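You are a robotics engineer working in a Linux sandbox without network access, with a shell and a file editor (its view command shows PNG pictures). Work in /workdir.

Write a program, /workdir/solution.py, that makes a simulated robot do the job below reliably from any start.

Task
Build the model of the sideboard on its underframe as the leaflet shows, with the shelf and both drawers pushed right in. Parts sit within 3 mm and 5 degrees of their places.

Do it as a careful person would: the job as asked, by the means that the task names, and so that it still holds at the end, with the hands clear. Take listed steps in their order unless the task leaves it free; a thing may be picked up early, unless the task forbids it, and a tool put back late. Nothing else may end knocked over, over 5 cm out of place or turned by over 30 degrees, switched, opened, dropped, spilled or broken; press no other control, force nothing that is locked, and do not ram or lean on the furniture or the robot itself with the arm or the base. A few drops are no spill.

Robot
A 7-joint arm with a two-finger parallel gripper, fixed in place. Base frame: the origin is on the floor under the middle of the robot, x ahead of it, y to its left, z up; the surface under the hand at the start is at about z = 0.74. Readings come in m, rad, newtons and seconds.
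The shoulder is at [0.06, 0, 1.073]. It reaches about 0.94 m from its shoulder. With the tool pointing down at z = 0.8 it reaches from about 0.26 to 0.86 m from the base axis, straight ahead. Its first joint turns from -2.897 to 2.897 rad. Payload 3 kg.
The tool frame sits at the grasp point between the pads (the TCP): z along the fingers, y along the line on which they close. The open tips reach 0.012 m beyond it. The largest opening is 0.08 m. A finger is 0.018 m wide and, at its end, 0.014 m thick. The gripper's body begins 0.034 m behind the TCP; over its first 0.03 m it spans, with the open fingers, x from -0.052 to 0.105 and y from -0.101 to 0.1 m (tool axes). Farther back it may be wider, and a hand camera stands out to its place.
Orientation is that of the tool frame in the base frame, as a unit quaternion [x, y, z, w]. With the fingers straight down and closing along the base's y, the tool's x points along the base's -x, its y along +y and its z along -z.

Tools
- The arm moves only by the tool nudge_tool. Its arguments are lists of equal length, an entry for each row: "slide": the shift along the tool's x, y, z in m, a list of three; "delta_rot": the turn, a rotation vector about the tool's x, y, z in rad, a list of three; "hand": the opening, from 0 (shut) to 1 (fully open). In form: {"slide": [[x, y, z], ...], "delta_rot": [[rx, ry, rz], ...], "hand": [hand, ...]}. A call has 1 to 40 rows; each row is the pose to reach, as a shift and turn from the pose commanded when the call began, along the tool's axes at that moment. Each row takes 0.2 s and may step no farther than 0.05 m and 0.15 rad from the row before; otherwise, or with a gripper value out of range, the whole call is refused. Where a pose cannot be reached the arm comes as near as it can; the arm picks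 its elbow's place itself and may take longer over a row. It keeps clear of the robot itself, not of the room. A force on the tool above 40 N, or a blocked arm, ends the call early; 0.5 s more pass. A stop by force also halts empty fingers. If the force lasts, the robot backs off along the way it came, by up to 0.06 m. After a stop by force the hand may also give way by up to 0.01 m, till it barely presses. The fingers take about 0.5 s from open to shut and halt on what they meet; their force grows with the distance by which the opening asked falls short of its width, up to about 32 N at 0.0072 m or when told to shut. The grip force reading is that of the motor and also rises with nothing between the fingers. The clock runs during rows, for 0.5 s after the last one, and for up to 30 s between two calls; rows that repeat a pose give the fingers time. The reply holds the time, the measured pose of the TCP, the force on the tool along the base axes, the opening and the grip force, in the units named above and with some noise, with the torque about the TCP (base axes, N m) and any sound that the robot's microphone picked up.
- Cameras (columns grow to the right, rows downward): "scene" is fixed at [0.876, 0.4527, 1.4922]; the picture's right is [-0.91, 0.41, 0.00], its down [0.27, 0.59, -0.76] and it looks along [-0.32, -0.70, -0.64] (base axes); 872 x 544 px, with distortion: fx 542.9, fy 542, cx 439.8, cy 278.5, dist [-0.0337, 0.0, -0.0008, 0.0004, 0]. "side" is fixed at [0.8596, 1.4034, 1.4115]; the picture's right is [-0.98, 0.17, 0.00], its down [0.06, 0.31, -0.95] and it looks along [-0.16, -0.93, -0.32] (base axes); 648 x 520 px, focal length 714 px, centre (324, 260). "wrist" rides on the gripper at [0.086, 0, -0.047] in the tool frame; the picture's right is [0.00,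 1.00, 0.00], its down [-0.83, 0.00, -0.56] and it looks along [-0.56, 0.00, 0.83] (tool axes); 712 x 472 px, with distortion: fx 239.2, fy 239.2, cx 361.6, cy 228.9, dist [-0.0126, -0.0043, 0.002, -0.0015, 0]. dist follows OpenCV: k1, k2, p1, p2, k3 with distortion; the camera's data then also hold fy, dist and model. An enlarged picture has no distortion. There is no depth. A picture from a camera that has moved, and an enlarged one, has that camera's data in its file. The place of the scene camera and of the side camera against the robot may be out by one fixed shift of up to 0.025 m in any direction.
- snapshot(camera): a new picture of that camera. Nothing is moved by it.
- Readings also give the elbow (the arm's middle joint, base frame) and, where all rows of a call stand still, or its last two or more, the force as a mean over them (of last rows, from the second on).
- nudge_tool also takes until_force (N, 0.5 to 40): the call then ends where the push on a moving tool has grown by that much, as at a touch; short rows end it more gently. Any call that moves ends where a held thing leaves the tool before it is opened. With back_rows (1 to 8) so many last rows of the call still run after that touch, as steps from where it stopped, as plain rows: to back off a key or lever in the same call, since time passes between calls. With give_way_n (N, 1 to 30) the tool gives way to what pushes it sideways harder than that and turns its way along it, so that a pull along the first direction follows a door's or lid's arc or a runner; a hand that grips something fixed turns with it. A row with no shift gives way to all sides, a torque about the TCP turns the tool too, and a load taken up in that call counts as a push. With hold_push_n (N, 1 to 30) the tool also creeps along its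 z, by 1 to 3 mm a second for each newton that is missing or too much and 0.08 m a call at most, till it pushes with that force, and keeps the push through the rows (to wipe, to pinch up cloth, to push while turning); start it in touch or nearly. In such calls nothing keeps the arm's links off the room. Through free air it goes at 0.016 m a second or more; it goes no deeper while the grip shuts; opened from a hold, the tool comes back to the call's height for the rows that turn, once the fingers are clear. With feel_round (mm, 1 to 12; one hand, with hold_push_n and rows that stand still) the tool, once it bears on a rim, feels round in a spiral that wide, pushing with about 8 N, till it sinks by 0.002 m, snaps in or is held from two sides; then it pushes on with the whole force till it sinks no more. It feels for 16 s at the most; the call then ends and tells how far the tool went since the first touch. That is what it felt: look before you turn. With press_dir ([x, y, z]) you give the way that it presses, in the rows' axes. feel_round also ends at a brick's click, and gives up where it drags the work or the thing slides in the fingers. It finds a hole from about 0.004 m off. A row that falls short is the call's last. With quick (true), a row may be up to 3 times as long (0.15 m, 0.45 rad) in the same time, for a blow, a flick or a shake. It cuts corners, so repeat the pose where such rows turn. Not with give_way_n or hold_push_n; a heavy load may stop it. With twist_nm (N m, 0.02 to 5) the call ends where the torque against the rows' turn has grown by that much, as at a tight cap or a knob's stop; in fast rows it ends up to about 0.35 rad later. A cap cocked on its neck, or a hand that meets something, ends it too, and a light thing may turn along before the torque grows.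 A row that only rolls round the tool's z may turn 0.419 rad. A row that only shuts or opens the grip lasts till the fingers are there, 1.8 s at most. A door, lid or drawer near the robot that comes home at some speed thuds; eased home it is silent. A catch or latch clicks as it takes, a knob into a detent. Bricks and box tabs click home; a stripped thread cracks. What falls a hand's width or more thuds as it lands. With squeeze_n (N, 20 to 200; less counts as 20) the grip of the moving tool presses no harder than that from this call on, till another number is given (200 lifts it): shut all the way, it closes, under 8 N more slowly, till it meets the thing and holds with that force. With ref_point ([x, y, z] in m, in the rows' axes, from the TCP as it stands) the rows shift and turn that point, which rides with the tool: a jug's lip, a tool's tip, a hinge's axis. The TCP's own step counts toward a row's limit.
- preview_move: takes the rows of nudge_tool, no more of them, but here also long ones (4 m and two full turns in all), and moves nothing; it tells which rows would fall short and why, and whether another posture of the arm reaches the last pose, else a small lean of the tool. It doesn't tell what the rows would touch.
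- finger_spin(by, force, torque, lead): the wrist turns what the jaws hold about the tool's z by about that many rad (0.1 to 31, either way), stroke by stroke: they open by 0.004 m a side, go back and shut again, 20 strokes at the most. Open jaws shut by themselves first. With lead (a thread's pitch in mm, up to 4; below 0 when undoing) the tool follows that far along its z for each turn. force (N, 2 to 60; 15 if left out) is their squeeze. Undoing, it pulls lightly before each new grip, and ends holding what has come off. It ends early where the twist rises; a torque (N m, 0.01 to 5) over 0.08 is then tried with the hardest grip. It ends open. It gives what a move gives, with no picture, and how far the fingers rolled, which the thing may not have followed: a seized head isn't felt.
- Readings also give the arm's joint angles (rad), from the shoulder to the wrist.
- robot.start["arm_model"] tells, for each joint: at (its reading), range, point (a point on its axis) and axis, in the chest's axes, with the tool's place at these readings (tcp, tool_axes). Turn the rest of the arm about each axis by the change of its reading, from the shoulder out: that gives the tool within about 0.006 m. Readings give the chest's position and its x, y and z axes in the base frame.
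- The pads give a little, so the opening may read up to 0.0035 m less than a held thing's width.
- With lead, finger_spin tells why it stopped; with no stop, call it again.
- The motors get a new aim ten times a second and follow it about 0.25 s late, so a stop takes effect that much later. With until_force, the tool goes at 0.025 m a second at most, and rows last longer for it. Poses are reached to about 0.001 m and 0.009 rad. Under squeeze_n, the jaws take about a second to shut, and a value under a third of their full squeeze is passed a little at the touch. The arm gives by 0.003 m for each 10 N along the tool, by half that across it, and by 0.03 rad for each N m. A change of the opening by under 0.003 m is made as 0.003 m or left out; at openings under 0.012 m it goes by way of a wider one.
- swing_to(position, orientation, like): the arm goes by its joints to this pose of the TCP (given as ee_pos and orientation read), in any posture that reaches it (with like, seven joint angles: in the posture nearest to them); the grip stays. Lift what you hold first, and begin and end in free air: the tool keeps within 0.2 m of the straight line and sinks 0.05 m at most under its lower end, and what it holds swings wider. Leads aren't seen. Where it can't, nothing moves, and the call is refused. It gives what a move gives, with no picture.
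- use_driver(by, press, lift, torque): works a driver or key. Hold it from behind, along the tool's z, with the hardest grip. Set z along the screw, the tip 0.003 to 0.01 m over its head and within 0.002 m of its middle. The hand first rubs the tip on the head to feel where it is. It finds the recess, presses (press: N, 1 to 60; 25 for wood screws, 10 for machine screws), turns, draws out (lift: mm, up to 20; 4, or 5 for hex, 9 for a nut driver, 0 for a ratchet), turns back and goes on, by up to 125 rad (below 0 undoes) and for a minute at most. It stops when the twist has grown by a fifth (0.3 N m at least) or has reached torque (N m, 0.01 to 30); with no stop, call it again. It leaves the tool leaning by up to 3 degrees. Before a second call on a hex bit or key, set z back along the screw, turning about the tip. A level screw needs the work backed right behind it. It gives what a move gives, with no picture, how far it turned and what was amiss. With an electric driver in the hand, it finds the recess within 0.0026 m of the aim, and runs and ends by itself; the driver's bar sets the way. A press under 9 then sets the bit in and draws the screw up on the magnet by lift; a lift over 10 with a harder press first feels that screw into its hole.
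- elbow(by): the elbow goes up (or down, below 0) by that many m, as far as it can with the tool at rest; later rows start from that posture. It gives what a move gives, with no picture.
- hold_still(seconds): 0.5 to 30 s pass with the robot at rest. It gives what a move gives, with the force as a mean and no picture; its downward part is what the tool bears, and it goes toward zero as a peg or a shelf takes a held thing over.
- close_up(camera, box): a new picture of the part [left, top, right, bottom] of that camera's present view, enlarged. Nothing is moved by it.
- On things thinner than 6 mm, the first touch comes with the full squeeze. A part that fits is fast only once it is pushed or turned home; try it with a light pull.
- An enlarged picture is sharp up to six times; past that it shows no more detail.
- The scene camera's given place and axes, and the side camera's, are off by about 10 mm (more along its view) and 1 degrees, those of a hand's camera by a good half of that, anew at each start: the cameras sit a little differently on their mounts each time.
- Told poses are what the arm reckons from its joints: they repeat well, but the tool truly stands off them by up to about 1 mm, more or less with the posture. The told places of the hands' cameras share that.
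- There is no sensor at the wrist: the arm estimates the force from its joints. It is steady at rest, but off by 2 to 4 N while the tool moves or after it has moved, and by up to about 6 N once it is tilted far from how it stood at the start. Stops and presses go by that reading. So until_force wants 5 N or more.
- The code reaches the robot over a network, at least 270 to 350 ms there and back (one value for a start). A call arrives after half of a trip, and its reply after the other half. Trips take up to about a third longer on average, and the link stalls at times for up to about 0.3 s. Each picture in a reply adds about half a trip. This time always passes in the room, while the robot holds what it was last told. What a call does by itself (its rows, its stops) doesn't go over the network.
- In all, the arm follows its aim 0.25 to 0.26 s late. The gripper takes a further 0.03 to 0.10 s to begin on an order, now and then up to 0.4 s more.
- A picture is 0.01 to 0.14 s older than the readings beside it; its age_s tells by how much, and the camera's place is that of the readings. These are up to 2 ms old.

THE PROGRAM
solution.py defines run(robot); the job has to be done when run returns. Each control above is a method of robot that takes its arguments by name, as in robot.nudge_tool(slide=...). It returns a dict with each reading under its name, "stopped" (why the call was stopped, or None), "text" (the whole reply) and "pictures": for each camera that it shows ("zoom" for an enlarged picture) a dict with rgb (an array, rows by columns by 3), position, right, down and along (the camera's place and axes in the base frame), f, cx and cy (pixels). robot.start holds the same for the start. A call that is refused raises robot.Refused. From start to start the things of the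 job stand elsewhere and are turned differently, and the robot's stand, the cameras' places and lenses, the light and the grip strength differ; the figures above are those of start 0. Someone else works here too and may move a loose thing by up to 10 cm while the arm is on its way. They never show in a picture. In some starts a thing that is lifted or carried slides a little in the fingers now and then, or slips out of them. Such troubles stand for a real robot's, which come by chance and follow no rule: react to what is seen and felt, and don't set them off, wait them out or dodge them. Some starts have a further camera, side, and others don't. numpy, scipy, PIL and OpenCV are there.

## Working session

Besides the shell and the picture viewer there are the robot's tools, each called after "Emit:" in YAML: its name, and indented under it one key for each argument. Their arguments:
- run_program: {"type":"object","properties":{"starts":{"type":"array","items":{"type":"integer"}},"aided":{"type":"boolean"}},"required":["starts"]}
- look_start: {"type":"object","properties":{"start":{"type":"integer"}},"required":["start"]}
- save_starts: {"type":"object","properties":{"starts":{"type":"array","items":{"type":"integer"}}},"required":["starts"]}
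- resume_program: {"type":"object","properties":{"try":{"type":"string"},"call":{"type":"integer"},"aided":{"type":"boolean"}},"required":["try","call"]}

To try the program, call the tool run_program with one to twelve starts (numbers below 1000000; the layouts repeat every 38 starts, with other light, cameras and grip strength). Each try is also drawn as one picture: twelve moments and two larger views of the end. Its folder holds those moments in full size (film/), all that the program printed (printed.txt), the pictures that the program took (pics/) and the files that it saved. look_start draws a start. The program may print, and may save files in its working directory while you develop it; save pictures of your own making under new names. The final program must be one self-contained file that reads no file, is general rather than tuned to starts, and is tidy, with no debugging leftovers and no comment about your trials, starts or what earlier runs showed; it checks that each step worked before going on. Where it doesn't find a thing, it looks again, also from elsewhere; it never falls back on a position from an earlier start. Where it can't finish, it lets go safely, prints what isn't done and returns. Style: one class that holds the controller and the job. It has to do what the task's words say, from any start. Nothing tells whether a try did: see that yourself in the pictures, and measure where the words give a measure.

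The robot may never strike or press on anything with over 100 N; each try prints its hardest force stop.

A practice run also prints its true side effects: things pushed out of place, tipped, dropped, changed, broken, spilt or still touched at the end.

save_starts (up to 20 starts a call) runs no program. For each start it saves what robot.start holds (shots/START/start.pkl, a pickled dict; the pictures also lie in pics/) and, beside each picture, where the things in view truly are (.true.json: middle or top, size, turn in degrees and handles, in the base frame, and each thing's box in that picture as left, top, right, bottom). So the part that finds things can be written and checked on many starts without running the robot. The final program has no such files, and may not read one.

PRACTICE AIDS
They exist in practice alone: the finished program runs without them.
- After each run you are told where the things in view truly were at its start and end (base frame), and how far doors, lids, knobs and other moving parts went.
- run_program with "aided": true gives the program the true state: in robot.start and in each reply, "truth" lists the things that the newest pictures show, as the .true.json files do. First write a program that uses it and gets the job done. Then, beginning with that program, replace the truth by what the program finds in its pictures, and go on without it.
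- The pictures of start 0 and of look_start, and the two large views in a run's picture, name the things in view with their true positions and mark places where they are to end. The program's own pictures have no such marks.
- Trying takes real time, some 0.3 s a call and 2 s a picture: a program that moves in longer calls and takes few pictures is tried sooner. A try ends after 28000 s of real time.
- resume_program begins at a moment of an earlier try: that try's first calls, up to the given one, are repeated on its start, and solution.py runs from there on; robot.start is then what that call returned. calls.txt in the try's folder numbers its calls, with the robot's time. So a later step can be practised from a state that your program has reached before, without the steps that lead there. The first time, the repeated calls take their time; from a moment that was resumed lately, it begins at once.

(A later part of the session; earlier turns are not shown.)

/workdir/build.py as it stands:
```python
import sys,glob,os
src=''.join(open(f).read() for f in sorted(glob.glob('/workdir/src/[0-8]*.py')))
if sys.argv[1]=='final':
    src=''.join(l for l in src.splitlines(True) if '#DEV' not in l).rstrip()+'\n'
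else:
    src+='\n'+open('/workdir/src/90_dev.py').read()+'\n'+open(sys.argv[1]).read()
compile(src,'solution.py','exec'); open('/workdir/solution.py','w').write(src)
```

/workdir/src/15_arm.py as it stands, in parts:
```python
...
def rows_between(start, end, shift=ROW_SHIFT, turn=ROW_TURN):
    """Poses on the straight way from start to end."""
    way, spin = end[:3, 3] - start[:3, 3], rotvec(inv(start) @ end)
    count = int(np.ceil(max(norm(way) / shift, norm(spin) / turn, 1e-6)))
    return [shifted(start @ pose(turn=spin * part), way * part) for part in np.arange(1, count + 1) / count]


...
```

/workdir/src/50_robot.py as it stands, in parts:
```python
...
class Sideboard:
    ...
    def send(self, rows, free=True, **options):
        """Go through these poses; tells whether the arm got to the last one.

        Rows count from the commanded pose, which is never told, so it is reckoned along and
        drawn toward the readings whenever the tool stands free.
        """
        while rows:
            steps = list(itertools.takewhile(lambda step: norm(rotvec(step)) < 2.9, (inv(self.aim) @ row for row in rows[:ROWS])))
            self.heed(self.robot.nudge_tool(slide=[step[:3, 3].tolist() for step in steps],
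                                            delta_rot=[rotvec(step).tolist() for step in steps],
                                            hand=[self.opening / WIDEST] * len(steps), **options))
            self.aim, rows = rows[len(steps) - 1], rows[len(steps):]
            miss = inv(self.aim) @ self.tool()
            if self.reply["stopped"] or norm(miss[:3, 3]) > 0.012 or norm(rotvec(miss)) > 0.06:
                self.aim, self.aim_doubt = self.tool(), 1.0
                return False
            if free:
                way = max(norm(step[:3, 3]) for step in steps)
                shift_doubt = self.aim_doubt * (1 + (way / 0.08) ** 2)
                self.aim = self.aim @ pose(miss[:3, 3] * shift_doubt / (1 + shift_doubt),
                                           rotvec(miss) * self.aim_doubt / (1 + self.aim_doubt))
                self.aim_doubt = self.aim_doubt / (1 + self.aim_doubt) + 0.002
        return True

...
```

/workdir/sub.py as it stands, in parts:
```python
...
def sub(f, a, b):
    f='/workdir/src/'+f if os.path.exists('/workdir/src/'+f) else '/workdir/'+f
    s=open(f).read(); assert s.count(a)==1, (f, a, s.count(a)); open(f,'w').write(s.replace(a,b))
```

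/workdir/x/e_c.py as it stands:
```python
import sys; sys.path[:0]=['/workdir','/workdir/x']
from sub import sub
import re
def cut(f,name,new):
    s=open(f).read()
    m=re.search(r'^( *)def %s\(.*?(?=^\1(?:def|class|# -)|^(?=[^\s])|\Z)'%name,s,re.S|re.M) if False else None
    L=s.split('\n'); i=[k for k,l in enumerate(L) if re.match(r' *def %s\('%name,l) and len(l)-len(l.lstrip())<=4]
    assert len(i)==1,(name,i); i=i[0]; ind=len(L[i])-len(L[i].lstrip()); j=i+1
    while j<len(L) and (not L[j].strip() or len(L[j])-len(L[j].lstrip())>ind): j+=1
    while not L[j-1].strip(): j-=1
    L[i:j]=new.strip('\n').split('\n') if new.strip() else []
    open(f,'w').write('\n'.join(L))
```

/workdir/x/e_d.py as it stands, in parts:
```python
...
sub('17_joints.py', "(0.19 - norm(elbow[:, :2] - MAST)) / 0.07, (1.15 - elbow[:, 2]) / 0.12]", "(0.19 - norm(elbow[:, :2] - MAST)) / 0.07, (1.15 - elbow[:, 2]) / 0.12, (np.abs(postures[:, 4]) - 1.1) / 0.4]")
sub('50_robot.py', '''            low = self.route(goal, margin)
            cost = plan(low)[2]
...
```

```bash
cd /workdir && grep -n "STEP 17" runs/047_start123/log.txt; sed -n '/STEP 17/,$p' runs/047_start123/log.txt | cut -c1-220 | tail -70; echo; grep -c "leant on" runs/047*/log.txt; grep -c "^LOST" runs/047*/log.txt; grep -h "leant on" runs/047*/log.txt | cut -c1-100
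```

```text
876:STEP 17 upper drawer
     kept 0.79 w631 [-0.01 0.14 0.09 | -0.2 -0.0 -0.0]
     middle 0.46 of 0.32
     hold sup 0.79 w631 d(tool) [-0.01 0.00 0.09 | -0.2 -0.0 -0.0] doubt [0.1  0.09 0.06 1.05 0.65 1.31]
     shove sup 0.80 [0.08 -0.06 -0.30 | -3.9 0.7 0.4]
     SLIDE 77 at 0.0 0.0 shove 0.3 held 0.1
 500 t1006 send n5 {'until_force': 10} err [-0.42 0.12 0.25 | 0.5 1.7 -1.1] F[-1.4, 2.1, -1.2] q-0.7,0.2,-0.4,2.5,-1.8,-0.3,1.3 w69.3 [39.11 -73.25 92.79 | -1.8 -0.2 -1.1] 
 501 look f239 off [-0.12 0.11 -0.22 | -1.4 -0.5 0.8]
     kept 0.78 w593 [0.43 0.22 -0.25 | 0.1 -12.8 0.0]
     middle 0.54 of 0.32
     hold sup 0.78 w593 d(tool) [0.43 0.00 -0.25 | 0.1 -12.8 0.0] doubt [0.1  0.09 0.07 1.07 0.64 1.32]
     shove sup 0.80 [-0.18 -0.14 -0.05 | -2.8 0.9 0.7]
     SLIDE 69 at 0.0 0.0 shove 0.1 held 1.2
     way 20.0
 502 t1010 send n14 {'until_force': 10} err [0.38 0.06 0.25 | 0.5 1.7 -1.1] F[-0.4, 1.4, -1.6] q-0.5,0.4,-0.5,2.3,-2.0,-0.4,1.5 w69.3 [38.83 -23.60 92.78 | -1.8 -0.2 -1.1] 
 503 t1012 send n1  err [0.18 -0.04 0.25 | 3.5 -4.9 -2.0] F[-0.43, 0.61, -0.46] q-0.5,0.4,-0.5,2.3,-1.9,-0.4,1.5 w80.1  
 504 t1013 send n4  err [-0.39 0.14 -0.30 | 3.5 -4.9 -2.0] F[1.1, 0.5, -1.8] q-0.5,0.3,-0.6,2.4,-2.1,-0.4,1.6 w80.1  
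     plan cost 23.8 0 0
     plan cost 131.8 0.04 0
     plan cost 612.4 0.11 0
     plan cost 235.4 0 0.01
 505 t1016 send n4  err [-0.33 -0.09 0.52 | 1.3 -4.9 -3.8] F[-0.1, 0.1, -0.2] q-0.2,0.3,-0.8,2.3,-2.4,-0.5,1.9 w0.0  
 506 t1018 send n3  err [-0.23 -0.59 0.19 | -0.3 -2.5 -4.1] F[0.2, 0.0, 0.7] q-0.3,0.4,-0.7,2.3,-2.2,-0.5,1.8 w0.0  
 507 look f239 off [-0.02 0.02 0.10 | -2.2 -0.2 0.8]
     locate underframe sup 0.78 n1371 d [-0.14 0.46 -0.08 | -0.0 1.9 1.2]
 508 t1019 send n2  err [0.08 1.06 -0.17 | -1.0 -1.7 3.1] F[-1.5, 1.6, -0.4] q-0.3,0.4,-0.7,2.3,-2.2,-0.5,1.8 w0.0  
 509 t1022 send n10 {'until_force': 12} err [0.12 0.36 -0.02 | -1.0 -1.7 3.1] F[-0.4, 0.9, -1.6] q-0.3,0.5,-0.7,2.2,-2.2,-0.5,1.8 w0.0  
 510 look f239 off [0.19 -0.12 -0.23 | -1.3 0.8 1.3]
     shove sup 0.79 [0.06 -0.61 0.06 | -1.7 -0.1 -1.6]
 511 t1024 send n4 {'until_force': 12} err [0.01 0.17 -0.23 | -1.0 -1.7 3.1] F[-0.8, -0.1, -0.9] q-0.3,0.5,-0.7,2.2,-2.2,-0.5,1.9 w0.0  
 512 look f239 off [0.08 0.09 -0.27 | -1.1 0.5 1.2]
     shove sup 0.80 [0.01 -0.37 0.25 | 0.5 -0.1 -1.2]
 513 t1027 send n4 {'until_force': 12} err [-0.26 0.13 0.22 | -1.0 -1.7 3.1] F[-1.9, 2.4, -0.5] q-0.3,0.5,-0.7,2.2,-2.2,-0.6,1.9 w0.0  
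 514 t1028 send n4  err [0.40 -0.15 0.44 | -1.0 -1.7 3.1] F[-0.7, -0.5, -1.2] q-0.3,0.5,-0.7,2.2,-2.2,-0.5,1.9 w0.0  
 515 t1030 send n3  err [-0.26 0.07 -0.11 | -1.0 -1.7 3.1] F[-0.1, 0.4, -0.8] q-0.3,0.4,-0.7,2.3,-2.2,-0.5,1.8 w0.0  
     plan cost 4421.5 0 0
     plan cost 4831.9 0.04 0
     plan cost 7589.6 0.11 0
     plan cost 5141.1 0 0.01
     plan cost 9800.4 0.11 0.18
     plan cost 360.5 0.05 0.05
     swivel [-0.14  0.48 -0.89  2.28 -2.06 -0.57  1.69] [-0.15  0.48 -0.89  2.29 -2.05 -0.57  1.68] [0.50 -0.07 0.28 | -1.9 0.4 0.3] 
 517 t1036 send n4  err [5.74 -4.57 18.05 | 56.1 53.3 7.9] F[-0.4, 0.2, 0.0] q-0.6,0.1,-0.5,2.5,-2.0,-0.2,1.4 w0.0  MISS
       {'out of reach, approached as far as the arm can': "row 4 (row 4: the arm can't take that pose from this posture; short by 0.019 m and 0.07 rad)"}
     plan cost 20.5 0 0
     plan cost 42.5 0.04 0
     swivel [-0.19  0.16 -0.86  2.57 -1.77 -0.29  1.24] [-0.19  0.17 -0.86  2.56 -1.78 -0.29  1.25] [-0.47 0.37 -0.15 | -2.3 0.2 -1.5] 
     swivel [-0.84  0.08 -0.22  2.64 -1.57 -0.18  0.98] [-0.4   0.14 -0.64  2.53 -1.89 -0.26  1.35] [0.18 -0.31 -0.05 | 0.0 0.0 0.0] 
 520 t1041 send n2  err [0.20 -0.10 0.03 | 1.5 -0.2 2.3] F[-0.2, 1.1, -0.8] q-0.4,0.1,-0.6,2.5,-1.9,-0.3,1.4 w0.0  
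     swivel [-0.66  0.11 -0.39  2.58 -1.79 -0.21  1.22] [-0.4   0.15 -0.64  2.53 -1.89 -0.26  1.35] [0.00 0.00 0.00 | 0.0 0.0 0.0] 
     swivel [-0.03  0.2  -1.02  2.58 -1.7  -0.33  1.19] [-0.05  0.2  -1.    2.57 -1.72 -0.33  1.2 ] [0.24 0.16 0.10 | -2.1 0.8 -0.0] 
     swivel [ 0.24  0.37 -1.3   2.59 -1.58 -0.49  1.14] [ 0.2   0.34 -1.27  2.58 -1.6  -0.47  1.15] [0.19 -0.45 -0.15 | -3.8 0.8 0.8] 
     swivel [-0.07  0.2  -0.99  2.57 -1.73 -0.33  1.22] [-0.06  0.2  -0.99  2.56 -1.74 -0.33  1.22] [-0.45 -0.08 -0.12 | 2.3 -0.2 1.5] 
 525 t1050 send n4  err [-56.30 28.69 -11.48 | -167.7 -237.9 5.5] F[-0.2, 1.4, -0.5] q-0.0,0.4,-0.9,2.2,-2.4,-0.6,2.1 w0.0  MISS
       {'out of reach, approached as far as the arm can': 'row 2 (row 2: joint 6, 7 at its end (1 is at the shoulder); short by 0.021 m and 0.105 rad)'}
     plan cost 4740.8 0 0
     plan cost 5137.9 0.04 0
     plan cost 8076.6 0.11 0
     plan cost 5031.1 0 0.01
     plan cost 9880.7 0.11 0.18
     plan cost 195.0 0.05 0.05
 526 t1054 send n4  err [2.74 -2.77 0.20 | 28.6 28.3 -2.4] F[0.3, -0.4, -0.6] q-0.3,0.1,-0.7,2.5,-2.1,-0.2,1.6 w0.0  
       {'out of reach, approached as far as the arm can': "row 4 (row 4: the arm can't take that pose from this posture; short by 0.004 m and 0.035 rad)"}
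     swivel [-1.12  0.05  0.19  2.46 -2.41 -0.16  1.93] [-0.33  0.06 -0.66  2.5  -2.1  -0.2   1.59] [-0.30 -0.10 -0.28 | -2.6 0.6 -1.9] 
     swivel [-0.33 -0.   -0.69  2.67 -1.47 -0.15  0.91] [-0.46  0.01 -0.56  2.66 -1.52 -0.16  0.96] [0.14 -0.35 0.44 | 1.9 -0.4 -0.4] 
     plan cost 3.8 0 0
     swivel [-0.89  0.   -0.13  2.67 -1.49 -0.15  0.93] [-0.46  0.01 -0.56  2.66 -1.52 -0.15  0.96] [-0.03 0.01 -0.33 | 1.9 -0.4 -0.4] 
     swivel [-0.04  0.   -0.98  2.66 -1.51 -0.15  0.95] [-0.46  0.01 -0.56  2.66 -1.52 -0.15  0.96] [0.00 0.00 0.00 | 0.0 0.0 0.0] 
 531 t1066 send n4  err [-0.57 -0.41 0.55 | 5.2 -1.0 2.3] F[0.2, 0.7, -1.1] q-0.1,-0.5,-0.7,2.7,-0.5,0.6,0.2 w0.0  
 532 t1068 send n6  err [0.58 0.94 -0.25 | -4.5 -0.4 -3.8] F[-0.5, 0.97, -0.18] q-0.1,-0.5,-0.6,2.5,-0.3,1.1,0.3 w0.0  
END real 1928

runs/047_start101/log.txt:0
runs/047_start123/log.txt:0
runs/047_start124/log.txt:0
runs/047_start141/log.txt:0
runs/047_start149/log.txt:0
runs/047_start88/log.txt:0
runs/047_start89/log.txt:0
runs/047_start90/log.txt:0
runs/047_start91/log.txt:0
runs/047_start92/log.txt:0
runs/047_start95/log.txt:0
runs/047_start98/log.txt:0
runs/047_start101/log.txt:0
runs/047_start123/log.txt:0
runs/047_start124/log.txt:0
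runs/047_start141/log.txt:7
runs/047_start149/log.txt:0
runs/047_start88/log.txt:0
runs/047_start89/log.txt:0
runs/047_start90/log.txt:2
runs/047_start91/log.txt:2
runs/047_start92/log.txt:2
runs/047_start95/log.txt:0
runs/047_start98/log.txt:0
```

```bash
cd /workdir && python3 - <<'E'
import sys; sys.path[:0]=['/workdir','/workdir/x']
from e_c import sub, cut
sub('50_robot.py','''        while rows:
            steps = list(''','''        while rows:
            rows = rows_between(self.aim, rows[0], 0.049, 0.149)[:-1] + rows
            steps = list(''')
E
for r in 046_start85 037_start47 047_start123; do echo == $r; sed -n '/STEP 16/,$p' runs/$r/log.txt | grep -E "STEP|MOUNT|NOTE|send|plan cost|swivel" | sed -E 's/err \[[^]]*\] F\[[^]]*\]//' | cut -c1-110 | grep -E "STEP|MOUNT|NOTE|swivel|MISS|cost ([2-9][0-9]|[0-9]{3,})\.|until_force': 1[02]" | head -50; done; grep -c "MISS" runs/047*/log.txt; grep -E "plan cost [0-9]{3,}.* 0 0$" runs/047*/log.txt | cut -d/ -f2 | uniq -c;  grep -E "plan cost [0-9]{3,}.* 0 0$" runs/046*/log.txt | cut -d/ -f2 | uniq -c; grep -c "MISS" runs/046*/log.txt
```

```text
== 046_start85
STEP 16 lower drawer
MOUNT drawer effort 0.10 polar [-1.11  0.58  0.78  1.12  0.34 -0.17]
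     plan cost 1069.0 0 0
     plan cost 1147.9 0.04 0
     swivel [-2.11 -0.16  1.36  2.21  0.19  0.98 -0.45] [-2.04 -0.1   1.31  2.2   0.12  0.97 -0.39] [-0.06 0.3
     swivel [-1.68  0.31  0.57  2.81 -0.25 -0.25 -0.39] [-1.67  0.31  0.57  2.81 -0.25 -0.25 -0.38] [-0.15 -0.
 488 t1012 send n4 {'until_force': 10}  q-1.5,0.3,0.5,2.8,-0.2,-0.3,-0.4 w69.2 [38.90 -80.65 47.73 | -1.3 -2.7
 490 t1014 send n5 {'until_force': 10}  q-1.4,0.3,0.5,2.8,-0.1,-0.3,-0.4 w69.2 [38.74 -72.28 47.89 | 4.9 -1.4 
 492 t1018 send n10 {'until_force': 10}  q-1.3,0.3,0.5,2.7,-0.1,-0.2,-0.4 w69.2 [39.62 -39.78 47.99 | 2.2 0.0 
     swivel [-1.71  0.26  0.91  2.8   0.21 -0.19 -0.66] [-1.62  0.23  0.72  2.79 -0.22 -0.19 -0.3 ] [0.08 -0.0
     swivel [-1.72  0.26  0.95  2.79  0.36 -0.19 -0.78] [-1.61  0.24  0.71  2.79 -0.21 -0.19 -0.3 ] [-0.18 0.2
 501 t1033 send n10 {'until_force': 12}  q-1.7,0.5,0.8,2.8,0.1,-0.5,-0.7 w0.0  
 503 t1035 send n4 {'until_force': 12}  q-1.7,0.5,0.8,2.8,0.1,-0.5,-0.7 w0.0  
 505 t1038 send n4 {'until_force': 12}  q-1.6,0.6,0.8,2.8,0.1,-0.5,-0.7 w0.0  
 507 t1040 send n4 {'until_force': 12}  q-1.6,0.6,0.8,2.7,0.1,-0.5,-0.7 w0.0  
 509 t1042 send n4 {'until_force': 12}  q-1.6,0.6,0.8,2.7,0.1,-0.5,-0.7 w0.0  
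 511 t1044 send n4 {'until_force': 12}  q-1.6,0.6,0.8,2.7,0.1,-0.5,-0.7 w0.0  
STEP 17 upper drawer
MOUNT drawer effort 11.00 polar [-0.19  0.59  0.78  2.53  0.08  0.11]
NOTE near effort 0.03 [32.90 10.00 33.00 | 2221.4 2221.4 0.0] [-0.09  0.57  0.77 -0.71  0.   -0.  ]
NOTE down lies [-1.16  0.43  0.77  2.82  0.   -0.  ] effort 0.08 then 0.13 [148.44 -174.55 0.30 | -1.8 1.1 -10
     swivel [-0.52  0.52  0.42  2.11 -0.38  0.58  0.96] [-0.49  0.52  0.38  2.11 -0.35  0.58  0.94] [-0.07 -0.
 527 t1083 send n4 {'until_force': 10}  q-1.5,0.4,0.3,2.6,-0.4,0.2,-2.5 w3.2  
MOUNT drawer effort 0.01 polar [-1.04  0.4   0.78 -0.44 -0.06 -0.13]
     swivel [-1.26  0.12  0.09  2.64 -0.03  0.37 -2.8 ] [-1.28  0.12  0.12  2.64 -0.03  0.37 -2.81] [-0.21 0.0
     swivel [-0.78  0.04 -0.29  2.81 -0.26  0.17  0.66] [-0.86  0.04 -0.21  2.81 -0.3   0.17  0.7 ] [0.01 -0.1
 548 t1124 send n4 {'until_force': 10}  q-1.2,0.0,0.4,2.7,0.2,0.2,-0.5 w69.2 [39.03 -80.28 92.27 | 0.0 0.3 3.6
 550 t1126 send n5 {'until_force': 10}  q-1.2,0.0,0.4,2.7,0.1,0.2,-0.5 w69.2 [38.90 -72.85 92.76 | 0.0 0.3 3.6
 552 t1130 send n14 {'until_force': 10}  q-1.1,0.1,0.4,2.6,0.0,0.3,-0.4 w69.2 [38.48 -23.77 93.02 | 0.0 0.3 3.
 558 t1140 send n10 {'until_force': 12}  q-1.0,0.1,0.3,2.7,0.4,0.1,-0.7 w0.0  
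 560 t1143 send n4 {'until_force': 12}  q-1.0,0.1,0.3,2.6,0.4,0.1,-0.7 w0.0  
 562 t1145 send n4 {'until_force': 12}  q-1.0,0.2,0.3,2.6,0.3,0.1,-0.6 w0.0  
== 037_start47
STEP 16 lower drawer
MOUNT drawer effort 4.88 polar [-1.1   0.58  0.78  1.12  0.44 -0.21]
NOTE near effort 0.10 [0.00 -25.00 33.00 | 2221.4 -2221.4 -0.0] [-1.08  0.59  0.77  1.1   0.   -0.  ]
     plan cost 754.2 0 0
     plan cost 772.3 0.04 0
     swivel [-2.15 -0.2   1.4   2.21  0.24  0.98 -0.46] [-2.08 -0.15  1.34  2.21  0.18  0.96 -0.41] [0.41 -0.3
     swivel [-1.65 -0.06  0.93  2.22  0.05  0.95 -0.32] [-1.69 -0.06  0.97  2.22  0.06  0.95 -0.33] [0.21 0.46
NOTE down lies [-1.13  0.44  0.77 -0.42 -0.    0.  ] effort 0.01 then 0.34 [197.23 -172.71 -0.55 | 0.3 1.4 -11
 411 t840 send n3 {'until_force': 10}  q-1.5,0.4,0.2,2.6,-0.4,0.2,0.7 w69.2  
MOUNT drawer effort 0.34 polar [-1.12  0.43  0.78 -0.43 -0.21 -0.44]
     swivel [-1.15  0.14  0.02  2.61 -0.01  0.38  0.43] [-1.16  0.15  0.02  2.61 -0.01  0.38  0.43] [0.10 -0.2
     swivel [-0.74  0.13 -0.37  2.61  0.12  0.41  0.33] [-0.72  0.13 -0.39  2.61  0.12  0.41  0.33] [0.50 0.21
     swivel [-0.32  0.17 -0.76  2.61  0.29  0.42  0.22] [-0.33  0.17 -0.76  2.61  0.28  0.42  0.22] [0.20 0.10
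     swivel [ 0.02  0.27 -1.06  2.59  0.54  0.47  0.04] [ 0.03  0.28 -1.07  2.59  0.56  0.48  0.02] [0.01 -0.4
     swivel [-0.56  0.33 -0.3   2.79  0.61 -0.41  0.12] [-0.54  0.33 -0.32  2.79  0.61 -0.4   0.12] [0.30 0.20
     swivel [-1.09  0.29  0.21  2.85  0.37 -0.46 -0.15] [-1.05  0.28  0.16  2.85  0.33 -0.46 -0.11] [0.20 -0.3
 436 t881 send n4 {'until_force': 10}  q-1.3,0.3,0.3,2.8,-0.4,-0.4,-0.2 w69.2 [38.77 -81.69 48.21 | -1.4 -1.2 
 438 t884 send n5 {'until_force': 10}  q-1.3,0.3,0.3,2.8,-0.4,-0.4,-0.2 w69.2 [38.58 -72.73 48.29 | -0.7 -3.1 
 440 t887 send n11 {'until_force': 10}  q-1.2,0.4,0.3,2.7,-0.3,-0.4,-0.2 w69.2 [38.78 -34.43 47.91 | -3.8 -3.4
     plan cost 56.3 0 0
     swivel [-1.59  0.29  0.72  2.81 -0.12 -0.32 -0.39] [-1.56  0.28  0.66  2.8  -0.18 -0.32 -0.34] [0.29 0.14
     swivel [-1.72  0.33  0.92  2.8   0.2  -0.32 -0.67] [-1.71  0.33  0.89  2.81  0.13 -0.32 -0.62] [-0.23 -0.
     swivel [-1.81  0.4   1.09  2.77  0.54 -0.34 -0.97] [-1.82  0.4   1.09  2.77  0.54 -0.34 -0.98] [-0.38 0.3
     swivel [-1.66  0.31  0.82  2.81  0.03 -0.32 -0.52] [-1.65  0.3   0.8   2.81  0.02 -0.31 -0.51] [0.15 -0.1
     swivel [-2.21  0.18  1.18  2.76 -0.88 -0.14  0.25] [-2.24  0.18  1.23  2.79 -0.72 -0.15  0.11] [0.21 -0.2
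     swivel [-2.33  0.2   1.46  2.84 -0.13 -0.16 -0.37] [-2.29  0.19  1.33  2.82 -0.46 -0.15 -0.11] [0.49 -0.0
 454 t911 send n10 {'until_force': 12}  q-1.6,0.5,0.7,2.8,0.0,-0.5,-0.6 w0.0  
 456 t913 send n4 {'until_force': 12}  q-1.6,0.5,0.7,2.8,0.0,-0.5,-0.6 w0.0  
 458 t915 send n4 {'until_force': 12}  q-1.6,0.5,0.7,2.7,0.1,-0.5,-0.6 w0.0  
 460 t918 send n4 {'until_force': 12}  q-1.5,0.5,0.7,2.7,0.1,-0.5,-0.6 w0.0  
 462 t920 send n4 {'until_force': 12}  q-1.5,0.5,0.7,2.7,0.1,-0.5,-0.6 w0.0  
STEP 17 upper drawer
MOUNT drawer effort 12.10 polar [-0.19  0.59  0.78  2.53  0.22  0.31]
NOTE near effort 0.03 [32.90 10.00 33.00 | 2221.4 2221.4 0.0] [-0.09  0.58  0.77 -0.71 -0.   -0.  ]
NOTE down lies [-0.09  0.55  0.77  2.8   0.   -0.  ] effort 0.13 then 0.01 [-319.55 -10.67 0.69 | -0.6 1.4 -6.
     swivel [-0.59  0.54  0.48  2.1  -0.44  0.6   1.01] [-0.56  0.54  0.45  2.1  -0.41  0.6   0.99] [-0.14 -0.
     swivel [-0.22  0.48  0.12  2.11 -0.11  0.56  0.79] [-0.21  0.48  0.11  2.11 -0.1   0.56  0.78] [-0.70 0.1
 480 t962 send n3 {'until_force': 10}  q-0.8,0.7,0.6,2.2,-0.8,0.6,-2.3 w3.4  
MOUNT drawer effort 0.01 polar [-0.    0.52  0.78 -0.43 -0.06 -0.13]
 497 t996 send n4 {'until_force': 10}  q-0.4,0.0,-0.3,2.7,0.2,0.2,-0.6 w69.2 [38.63 -80.63 92.69 | 0.1 1.6 1.3
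 499 t999 send n5 {'until_force': 10}  q-0.4,0.0,-0.3,2.7,0.3,0.3,-0.6 w69.2 [38.95 -72.37 92.58 | -2.2 1.9 1.
 501 t1003 send n14 {'until_force': 10}  q-0.4,0.2,-0.3,2.6,0.3,0.3,-0.6 w69.2 [38.89 -24.26 92.57 | -2.0 2.3 
 507 t1013 send n10 {'until_force': 12}  q-0.3,0.1,-0.3,2.6,0.7,0.2,-0.9 w0.0  
 509 t1016 send n4 {'until_force': 12}  q-0.3,0.2,-0.3,2.6,0.7,0.2,-0.9 w0.0  
 511 t1018 send n4 {'until_force': 12}  q-0.3,0.2,-0.3,2.6,0.7,0.2,-0.9 w0.0  
NOTE inspect 0.9/0.78/617 0.8/0.98/26 1.7/0.84/613 0.6/0.87/844 1.5/0.80/235 1.3/0.80/225 1.0/0.85/252 0.8/0.8
== 047_start123
STEP 16 lower drawer
MOUNT drawer effort 0.10 polar [-1.1   0.58  0.78  1.13  0.35 -0.17]
 425 t871 send n4 {'until_force': 10}  q-1.8,0.4,1.0,2.8,0.7,-0.3,-1.1 w69.3 [39.41 -80.99 47.57 | 2.0 3.3 -1.
 427 t873 send n5 {'until_force': 10}  q-1.7,0.4,1.0,2.7,0.7,-0.3,-1.1 w69.3 [38.98 -72.62 47.33 | 2.0 3.3 -1.
 429 t877 send n10 {'until_force': 10}  q-1.5,0.4,0.8,2.6,0.8,-0.3,-1.1 w69.3 [39.18 -39.87 47.16 | 2.0 3.3 -1
     swivel [-1.62  0.23  1.02  2.65  1.32 -0.11 -1.57] [-1.66  0.26  1.06  2.63  1.38 -0.13 -1.65] [-0.23 -0.
     swivel [-1.71  0.37  1.11  2.48  1.9  -0.23 -2.23] [-1.75  0.38  1.16  2.53  1.72 -0.24 -2.04] [-0.20 -0.
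     swivel [-1.65  0.35  1.03  2.44  2.06 -0.21 -2.39] [-1.67  0.35  1.06  2.47  1.96 -0.22 -2.29] [-0.25 0.3
 440 t894 send n10 {'until_force': 12}  q-1.1,0.3,0.4,2.4,2.6,0.2,-2.9 w0.0  
 442 t896 send n4 {'until_force': 12}  q-1.1,0.3,0.4,2.4,2.6,0.1,-2.9 w0.0  
 444 t898 send n4 {'until_force': 12}  q-1.1,0.3,0.4,2.4,2.6,0.1,-2.9 w0.0  
 446 t901 send n4 {'until_force': 12}  q-1.1,0.4,0.4,2.4,2.6,0.1,-3.0 w0.0  
 448 t903 send n4 {'until_force': 12}  q-1.1,0.4,0.4,2.4,2.6,0.1,-3.0 w0.0  
 450 t905 send n4 {'until_force': 12}  q-1.1,0.4,0.4,2.3,2.6,0.1,-2.9 w0.0  
     plan cost 39.4 0 0
     swivel [-0.71  0.28  0.    2.48  2.43  0.23 -2.67] [-0.65  0.28 -0.06  2.48  2.41  0.24 -2.65] [0.01 0.13
     swivel [-1.14 -0.13  0.52  2.69  1.59  0.16 -1.72] [-1.02 -0.13  0.4   2.69  1.58  0.15 -1.71] [-0.22 -0.
     swivel [-1.44 -0.17  0.81  2.69  1.61  0.22 -1.71] [-1.37 -0.16  0.74  2.69  1.6   0.21 -1.71] [0.06 0.05
     swivel [-1.76 -0.28  1.12  2.69  1.65  0.34 -1.69] [-1.69 -0.24  1.05  2.69  1.64  0.3  -1.7 ] [0.05 -0.1
     swivel [-1.94 -0.45  1.29  2.7   1.7   0.5  -1.67] [-1.95 -0.45  1.29  2.7   1.7   0.51 -1.67] [0.11 0.05
STEP 17 upper drawer
MOUNT drawer effort 11.40 polar [-0.18  0.59  0.78  2.52  0.08  0.11]
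NOTE near effort 0.03 [32.90 10.00 33.00 | 2221.4 2221.4 0.0] [-0.09  0.58  0.77 -0.71 -0.    0.  ]
NOTE down lies [-1.23  0.46  0.77  2.82 -0.   -0.  ] effort 0.08 then 0.01 [197.77 -171.59 -0.13 | 0.5 -1.6 -1
     swivel [-1.43 -0.41  1.22  2.59  0.56  0.78  0.3 ] [-1.39 -0.37  1.19  2.6   0.51  0.76  0.34] [-0.20 0.1
     swivel [-1.06 -0.22  0.84  2.61  0.26  0.69  0.53] [-1.   -0.21  0.79  2.62  0.23  0.69  0.55] [-0.12 0.1
     swivel [-0.61 -0.16  0.38  2.62  0.09  0.68  0.65] [-0.62 -0.16  0.38  2.62  0.09  0.68  0.65] [-0.39 0.2
 476 t960 send n3 {'until_force': 10}  q-1.5,0.4,0.2,2.5,-0.3,0.3,-2.6 w3.5  
MOUNT drawer effort 0.01 polar [-1.12  0.43  0.78 -0.43 -0.16 -0.35]
     swivel [-1.21  0.19 -0.02  2.54  0.01  0.41 -2.83] [-1.25  0.19  0.02  2.54 -0.02  0.41 -2.81] [0.30 0.11
     swivel [-0.49  0.09 -0.76  2.72 -1.06  0.05  1.09] [-0.52  0.09 -0.73  2.72 -1.04  0.06  1.08] [0.55 -0.0
     swivel [-0.15  0.12 -1.08  2.75 -0.86  0.01  0.95] [-0.16  0.12 -1.06  2.75 -0.87  0.02  0.95] [0.58 0.27
     swivel [-0.22  0.33 -0.84  2.8  -0.19 -0.22  0.76] [-0.22  0.34 -0.88  2.79 -0.32 -0.22  0.86] [0.28 0.20
 498 t1004 send n4 {'until_force': 10}  q-0.7,0.2,-0.4,2.5,-1.8,-0.3,1.2 w69.3 [39.10 -81.19 92.70 | -1.8 -0.2
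 500 t1006 send n5 {'until_force': 10}  q-0.7,0.2,-0.4,2.5,-1.8,-0.3,1.3 w69.3 [39.11 -73.25 92.79 | -1.8 -0.2
 502 t1010 send n14 {'until_force': 10}  q-0.5,0.4,-0.5,2.3,-2.0,-0.4,1.5 w69.3 [38.83 -23.60 92.78 | -1.8 -0.
     plan cost 23.8 0 0
     plan cost 131.8 0.04 0
     plan cost 612.4 0.11 0
     plan cost 235.4 0 0.01
 509 t1022 send n10 {'until_force': 12}  q-0.3,0.5,-0.7,2.2,-2.2,-0.5,1.8 w0.0  
 511 t1024 send n4 {'until_force': 12}  q-0.3,0.5,-0.7,2.2,-2.2,-0.5,1.9 w0.0  
 513 t1027 send n4 {'until_force': 12}  q-0.3,0.5,-0.7,2.2,-2.2,-0.6,1.9 w0.0  
     plan cost 4421.5 0 0
     plan cost 4831.9 0.04 0
     plan cost 7589.6 0.11 0
     plan cost 5141.1 0 0.01
     plan cost 9800.4 0.11 0.18
     plan cost 360.5 0.05 0.05
     swivel [-0.14  0.48 -0.89  2.28 -2.06 -0.57  1.69] [-0.15  0.48 -0.89  2.29 -2.05 -0.57  1.68] [0.50 -0.0
runs/047_start101/log.txt:0
runs/047_start123/log.txt:2
runs/047_start124/log.txt:0
runs/047_start141/log.txt:0
runs/047_start149/log.txt:0
runs/047_start88/log.txt:0
runs/047_start89/log.txt:0
runs/047_start90/log.txt:0
runs/047_start91/log.txt:0
runs/047_start92/log.txt:0
runs/047_start95/log.txt:0
runs/047_start98/log.txt:2
      2 047_start123
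      1 047_start92
      3 047_start98
      4 046_start39
      1 046_start85
runs/046_start103/log.txt:0
runs/046_start111/log.txt:2
runs/046_start39/log.txt:4
runs/046_start78/log.txt:0
runs/046_start80/log.txt:0
runs/046_start81/log.txt:0
runs/046_start82/log.txt:0
runs/046_start83/log.txt:0
runs/046_start84/log.txt:0
runs/046_start85/log.txt:0
runs/046_start86/log.txt:0
runs/046_start87/log.txt:0
```

```bash
cd /workdir && python3 - <<'E'
import cv2,glob,numpy as np
ims=[]
for r in sorted(glob.glob('runs/047_start*')):
    f=sorted(glob.glob(r+'/pics/*.png'),key=lambda f:int(f.split('/')[-1].split('_')[0]))[-1]
    im=cv2.resize(cv2.imread(f),(520,324)); cv2.putText(im,r[-8:],(5,20),0,0.7,(0,255,255),2); ims.append(im)
cv2.imwrite('/tmp/end47.png',np.vstack([np.hstack(ims[i:i+4]) for i in (0,4,8)]))
E
grep -h "WAY" runs/047*/log.txt | cut -c1-60 | awk '{print $2,$4}' | tr '\n' ';'
```

```text
0.48 0.69;0.47 0.92;0.81 0.35;0.73 0.07;0.83 0.81;0.86 1.03;0.81 1.18;0.89 1.10;0.68 0.48;0.66 0.45;0.84 -0.00;0.86 0.28;0.62 0.68;0.84 -1.33;0.97 -0.13;0.74 0.24;0.82 1.32;0.98 0.96;0.85 1.54;0.89 1.99;0.61 0.26;0.65 0.27;0.87 0.97;0.59 0.62;0.69 0.83;0.82 0.36;0.74 1.11;0.82 0.94;0.88 1.09;0.72 0.35;0.83 1.46;0.84 2.82;0.71 0.63;0.82 1.32;0.94 2.05;
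```

View /tmp/end47.png

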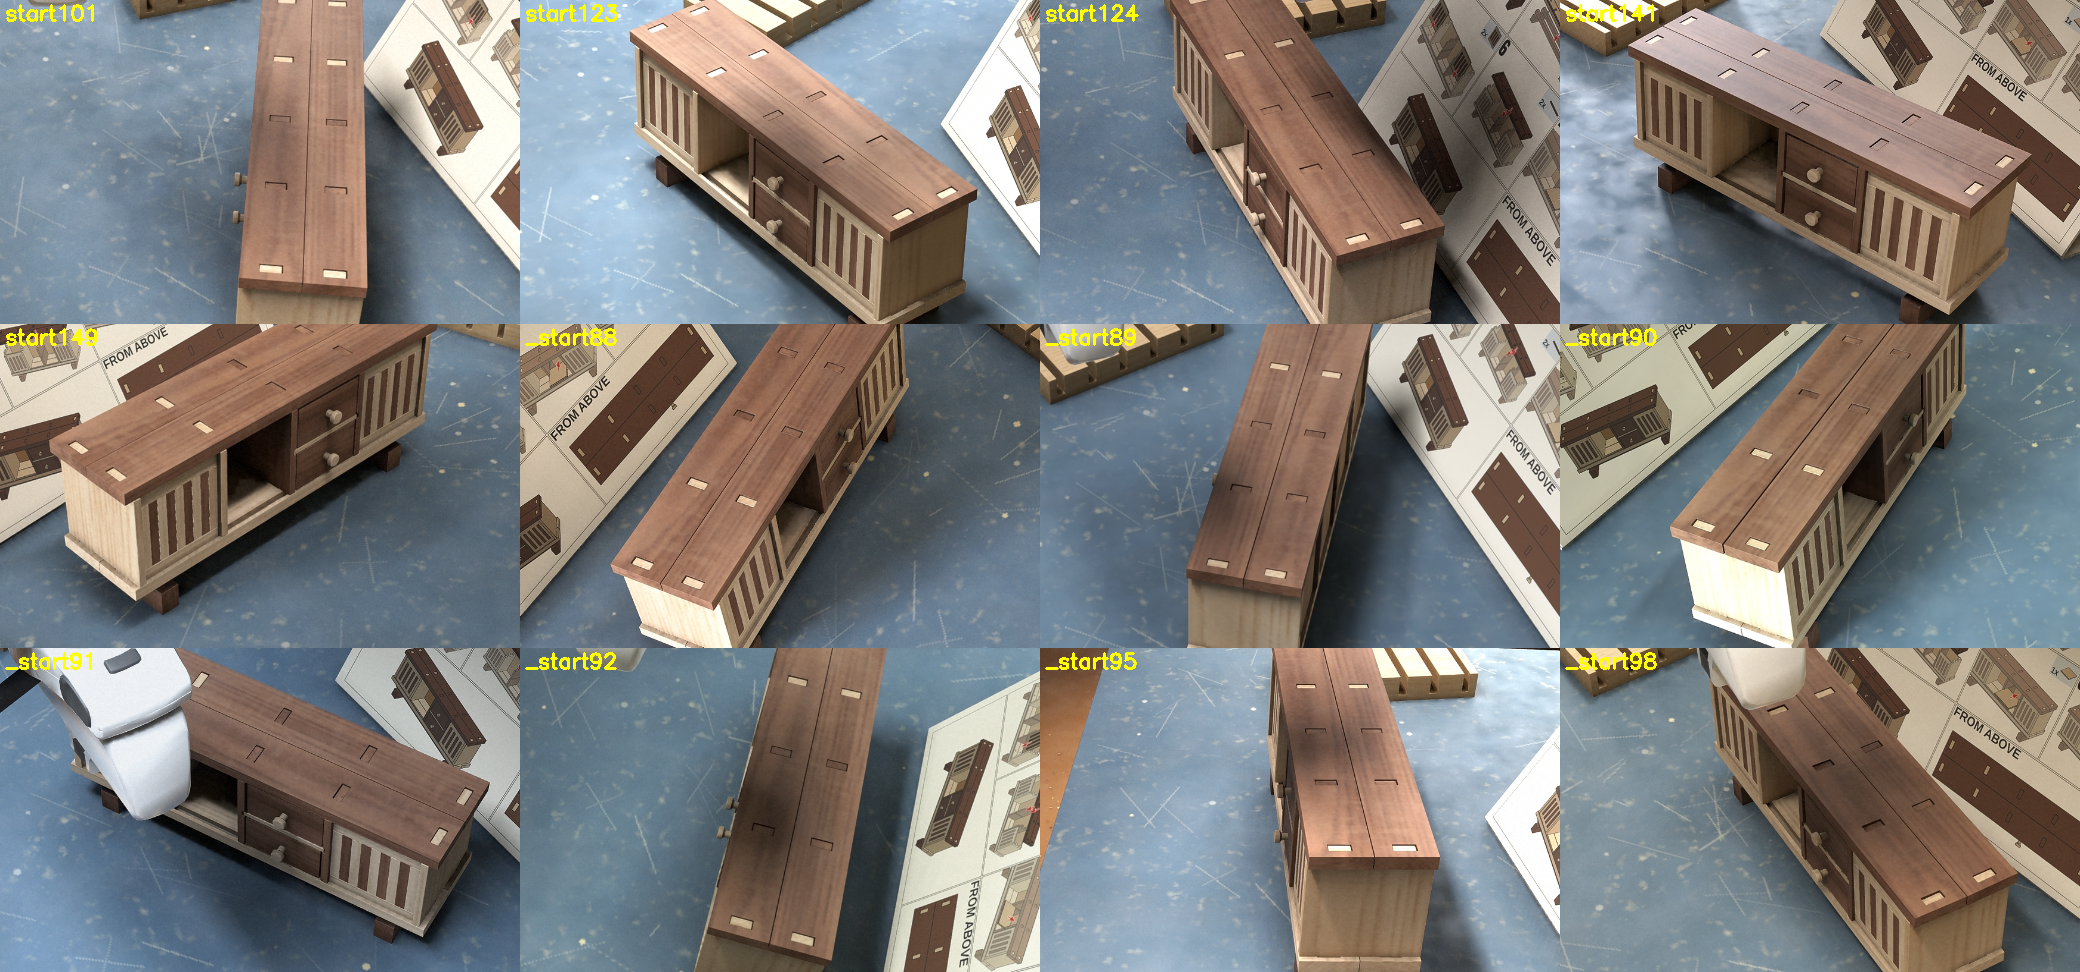

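```bash
cd /workdir && python3 build.py final && python3 -c "
import ast;src=open('solution.py').read();t=ast.parse(src);print(len(src.splitlines()),'lines');print([n.name for n in t.body if isinstance(n,ast.ClassDef)])" && grep -n -i -E "log\(|pickle|#DEV|open\(|truth|imwrite|np\.save" solution.py | head -20; grep -n "def send" -A32 solution.py
```

```text
1955 lines
['Stuck', 'Lost', 'Sideboard']
785:    return np.log((colour[..., 2] + 12) / (colour[..., 0] + 12))
800:        grey = np.log(image.mean(-1) + 10)
972:    def send(self, rows, free=True, **options):
973-        """Go through these poses; tells whether the arm got to the last one.
974-
975-        Rows count from the commanded pose, which is never told, so it is reckoned along and
976-        drawn toward the readings whenever the tool stands free.
977-        """
978-        while rows:
979-            rows = rows_between(self.aim, rows[0], 0.049, 0.149)[:-1] + rows
980-            steps = list(itertools.takewhile(lambda step: norm(rotvec(step)) < 2.9, (inv(self.aim) @ row for row in rows[:ROWS])))
981-            self.heed(self.robot.nudge_tool(slide=[step[:3, 3].tolist() for step in steps],
982-                                            delta_rot=[rotvec(step).tolist() for step in steps],
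983-                                            hand=[self.opening / WIDEST] * len(steps), **options))
984-            self.aim, rows = rows[len(steps) - 1], rows[len(steps):]
985-            miss = inv(self.aim) @ self.tool()
986-            if self.reply["stopped"] or norm(miss[:3, 3]) > 0.012 or norm(rotvec(miss)) > 0.06:
987-                self.aim, self.aim_doubt = self.tool(), 1.0
988-                return False
989-            if free:
990-                way = max(norm(step[:3, 3]) for step in steps)
991-                shift_doubt = self.aim_doubt * (1 + (way / 0.08) ** 2)
992-                self.aim = self.aim @ pose(miss[:3, 3] * shift_doubt / (1 + shift_doubt),
993-                                           rotvec(miss) * self.aim_doubt / (1 + self.aim_doubt))
994-                self.aim_doubt = self.aim_doubt / (1 + self.aim_doubt) + 0.002
995-        return True
996-
997-    def line(self, goal, step=0.02, rest=1, **options):
998-        return self.send(rows_between(self.aim, goal, step) + [goal] * rest, **options)
999-
1000-    def set_hand(self, opening, **options):
1001-        self.opening = float(np.clip(opening, 0, WIDEST))
1002-        self.send([self.aim], free=False, **options)
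1003-
1004-    def stands(self, thing, without=()):
```

```bash
cd /workdir && cat src/80_run.py && grep -n "def rows_between" -A25 solution.py && cat sim.py | head -40
```

```text
def run(robot):
    Sideboard(robot).build()
135:def rows_between(start, end, shift=ROW_SHIFT, turn=ROW_TURN):
136-    """Poses on the straight way from start to end."""
137-    way, spin = end[:3, 3] - start[:3, 3], rotvec(inv(start) @ end)
138-    count = int(np.ceil(max(norm(way) / shift, norm(spin) / turn, 1e-6)))
139-    return [shifted(start @ pose(turn=spin * part), way * part) for part in np.arange(1, count + 1) / count]
140-
141-
142-def way_around(start, end):
143-    """Polar values, a short step apart, on the way round the robot from one set of them to another."""
144-    change = np.abs(end - start)
145-    way = np.hypot(change[0] * max(start[1], end[1]), change[1])
146-    spin = np.hypot(abs((end - start)[[0, 3]].sum()), norm(change[4:])) + change[0] * max(norm(start[4:]), norm(end[4:]))
147-    return np.linspace(start, end, 1 + int(np.ceil(max(way / STRIDE, spin / 0.045))))[1:]
148-
149-
150-def polars_round(tool, *radii):
151-    """The polar values of a tool pose, and of places on rings round it."""
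152-    own = to_polar(tool)
153-    return [own] + [np.r_[to_polar(shifted(tool, radius * flat(0, 0, 0, yaw_of(tool) + angle)[:3, 0]))[:2], own[2:]]
154-                    for radius in radii for angle in np.arange(8) * np.pi / 4]
155-
156-
157-def carried(points, tools):
158-    """Where these points of the tool are at each of a row of its poses."""
159-    return points @ tools[:, :3, :3].transpose(0, 2, 1) + tools[:, None, :3, 3]
160-
# kinematic dry run of the whole job with perfect vision
exec(open('dev.py').read())
import os
def layout(s):
    for f in sorted(glob.glob('runs/0[2-9]*_start*/log.txt'),reverse=True):
        r=f.split('/')[1]
        if int(r[:3])>25 and int(r.split('start')[1])%38==s and 'surveyed real' in open(f).read():
            return ck_of(r,'surveyed')
    if os.path.exists(f'v/things{s}.pkl'):
        j=ck_of('026_start0' if os.path.exists('runs/026_start0') else '026_start1','surveyed'); j.things=pickle.load(open(f'v/things{s}.pkl','rb'))
        for t in j.things: t.eased=None
        j.model=j.all_of('underframe')[0]
        if j.model.pose[:3,1]@(j.model.pose[:3,3]-SHOULDER)<0: j.model.pose=j.model.pose@HALF_TURN
        j.ground=depth_map(np.vstack([apply(t.pose,corners(SHAPES[t.kind]))[:,:2] for t in j.things if t.kind!='leaflet']))
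        return j
class Refused(Exception): pass
search_pose=lambda v,s,w,*a: w
class Mock:
    Refused=Refused
    def __init__(s,job,q): s.j=job; s.q=np.array([q],float); s.cmd=job.tool(); s.w=0.08; s.rows=0; s.sw=0; s.notes=[]; s.trace=[]; s.grab=None
    def reply(s,T):
        return {'ee_pos':list(T[:3,3]-s.j.offset),'orientation':list(Rotation.from_matrix(T[:3,:3]).as_quat()),'joint angles':list(s.q[0]),'gripper_width':s.w,'stopped':None,'force':[0,0,0],'time':0}
    def nudge_tool(s,slide,delta_rot,hand,**o):
        j=s.j; base=j.aim; prev=EYE; worst=(1,0); room=(1,0)
        s.w=max(hand[-1]*.08, s.grab.width-.0015) if s.grab and hand[-1]==0 else hand[-1]*.08
        if hand[-1]>0 and not j.held and not j.taking: s.grab=None
        obs=j.solids(*j.ignore) if j.travelling else None
        for a,b in zip(slide,delta_rot):
            st=pose(a,b); d=inv(prev)@st; prev=st
            assert norm(d[:3,3])<=0.05 and norm(rotvec(d))<=0.15,(d,j.done)
            T=base@st; s.q=follow(j.arm,s.q,T)[0]; s.rows+=1
            pl,_,P,A=arm_at(j.arm,s.q); m=np.minimum(s.q-j.arm.ends[0],j.arm.ends[1]-s.q)[0]
            bar=norm(np.stack([P[0,5],P[0,6],(P[0,6]+pl[0])/2])[:,None]-(SHOULDER+np.array([[-.1],[0],[.1]])*A[0,1])).min()
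            if m.min()<0.05: s.note('lim q%d'%(m.argmin()+1),m.min())
            if bar<0.17: s.note('bar',bar)
            bul=norm(P[0,5]+.08*A[0,5]-.1*A[0,4]-SHOULDER-np.array([[-.05],[0],[.05]])*A[0,1]).min()
            fb=P[0,5]+FOREARM_BALLS[:,:1]*A[0,5]-FOREARM_BALLS[:,1:2]*A[0,4]; gap=(j.arm.around.query(fb)[0]-FOREARM_BALLS[:,2]).min()
            if gap<0.008: s.note('FORE',gap)
            if bul<0.165: s.note('BULGE',bul)
            if norm(P[0,3,:2]-MAST)<0.12: s.note('mast',norm(P[0,3,:2]-MAST))
```

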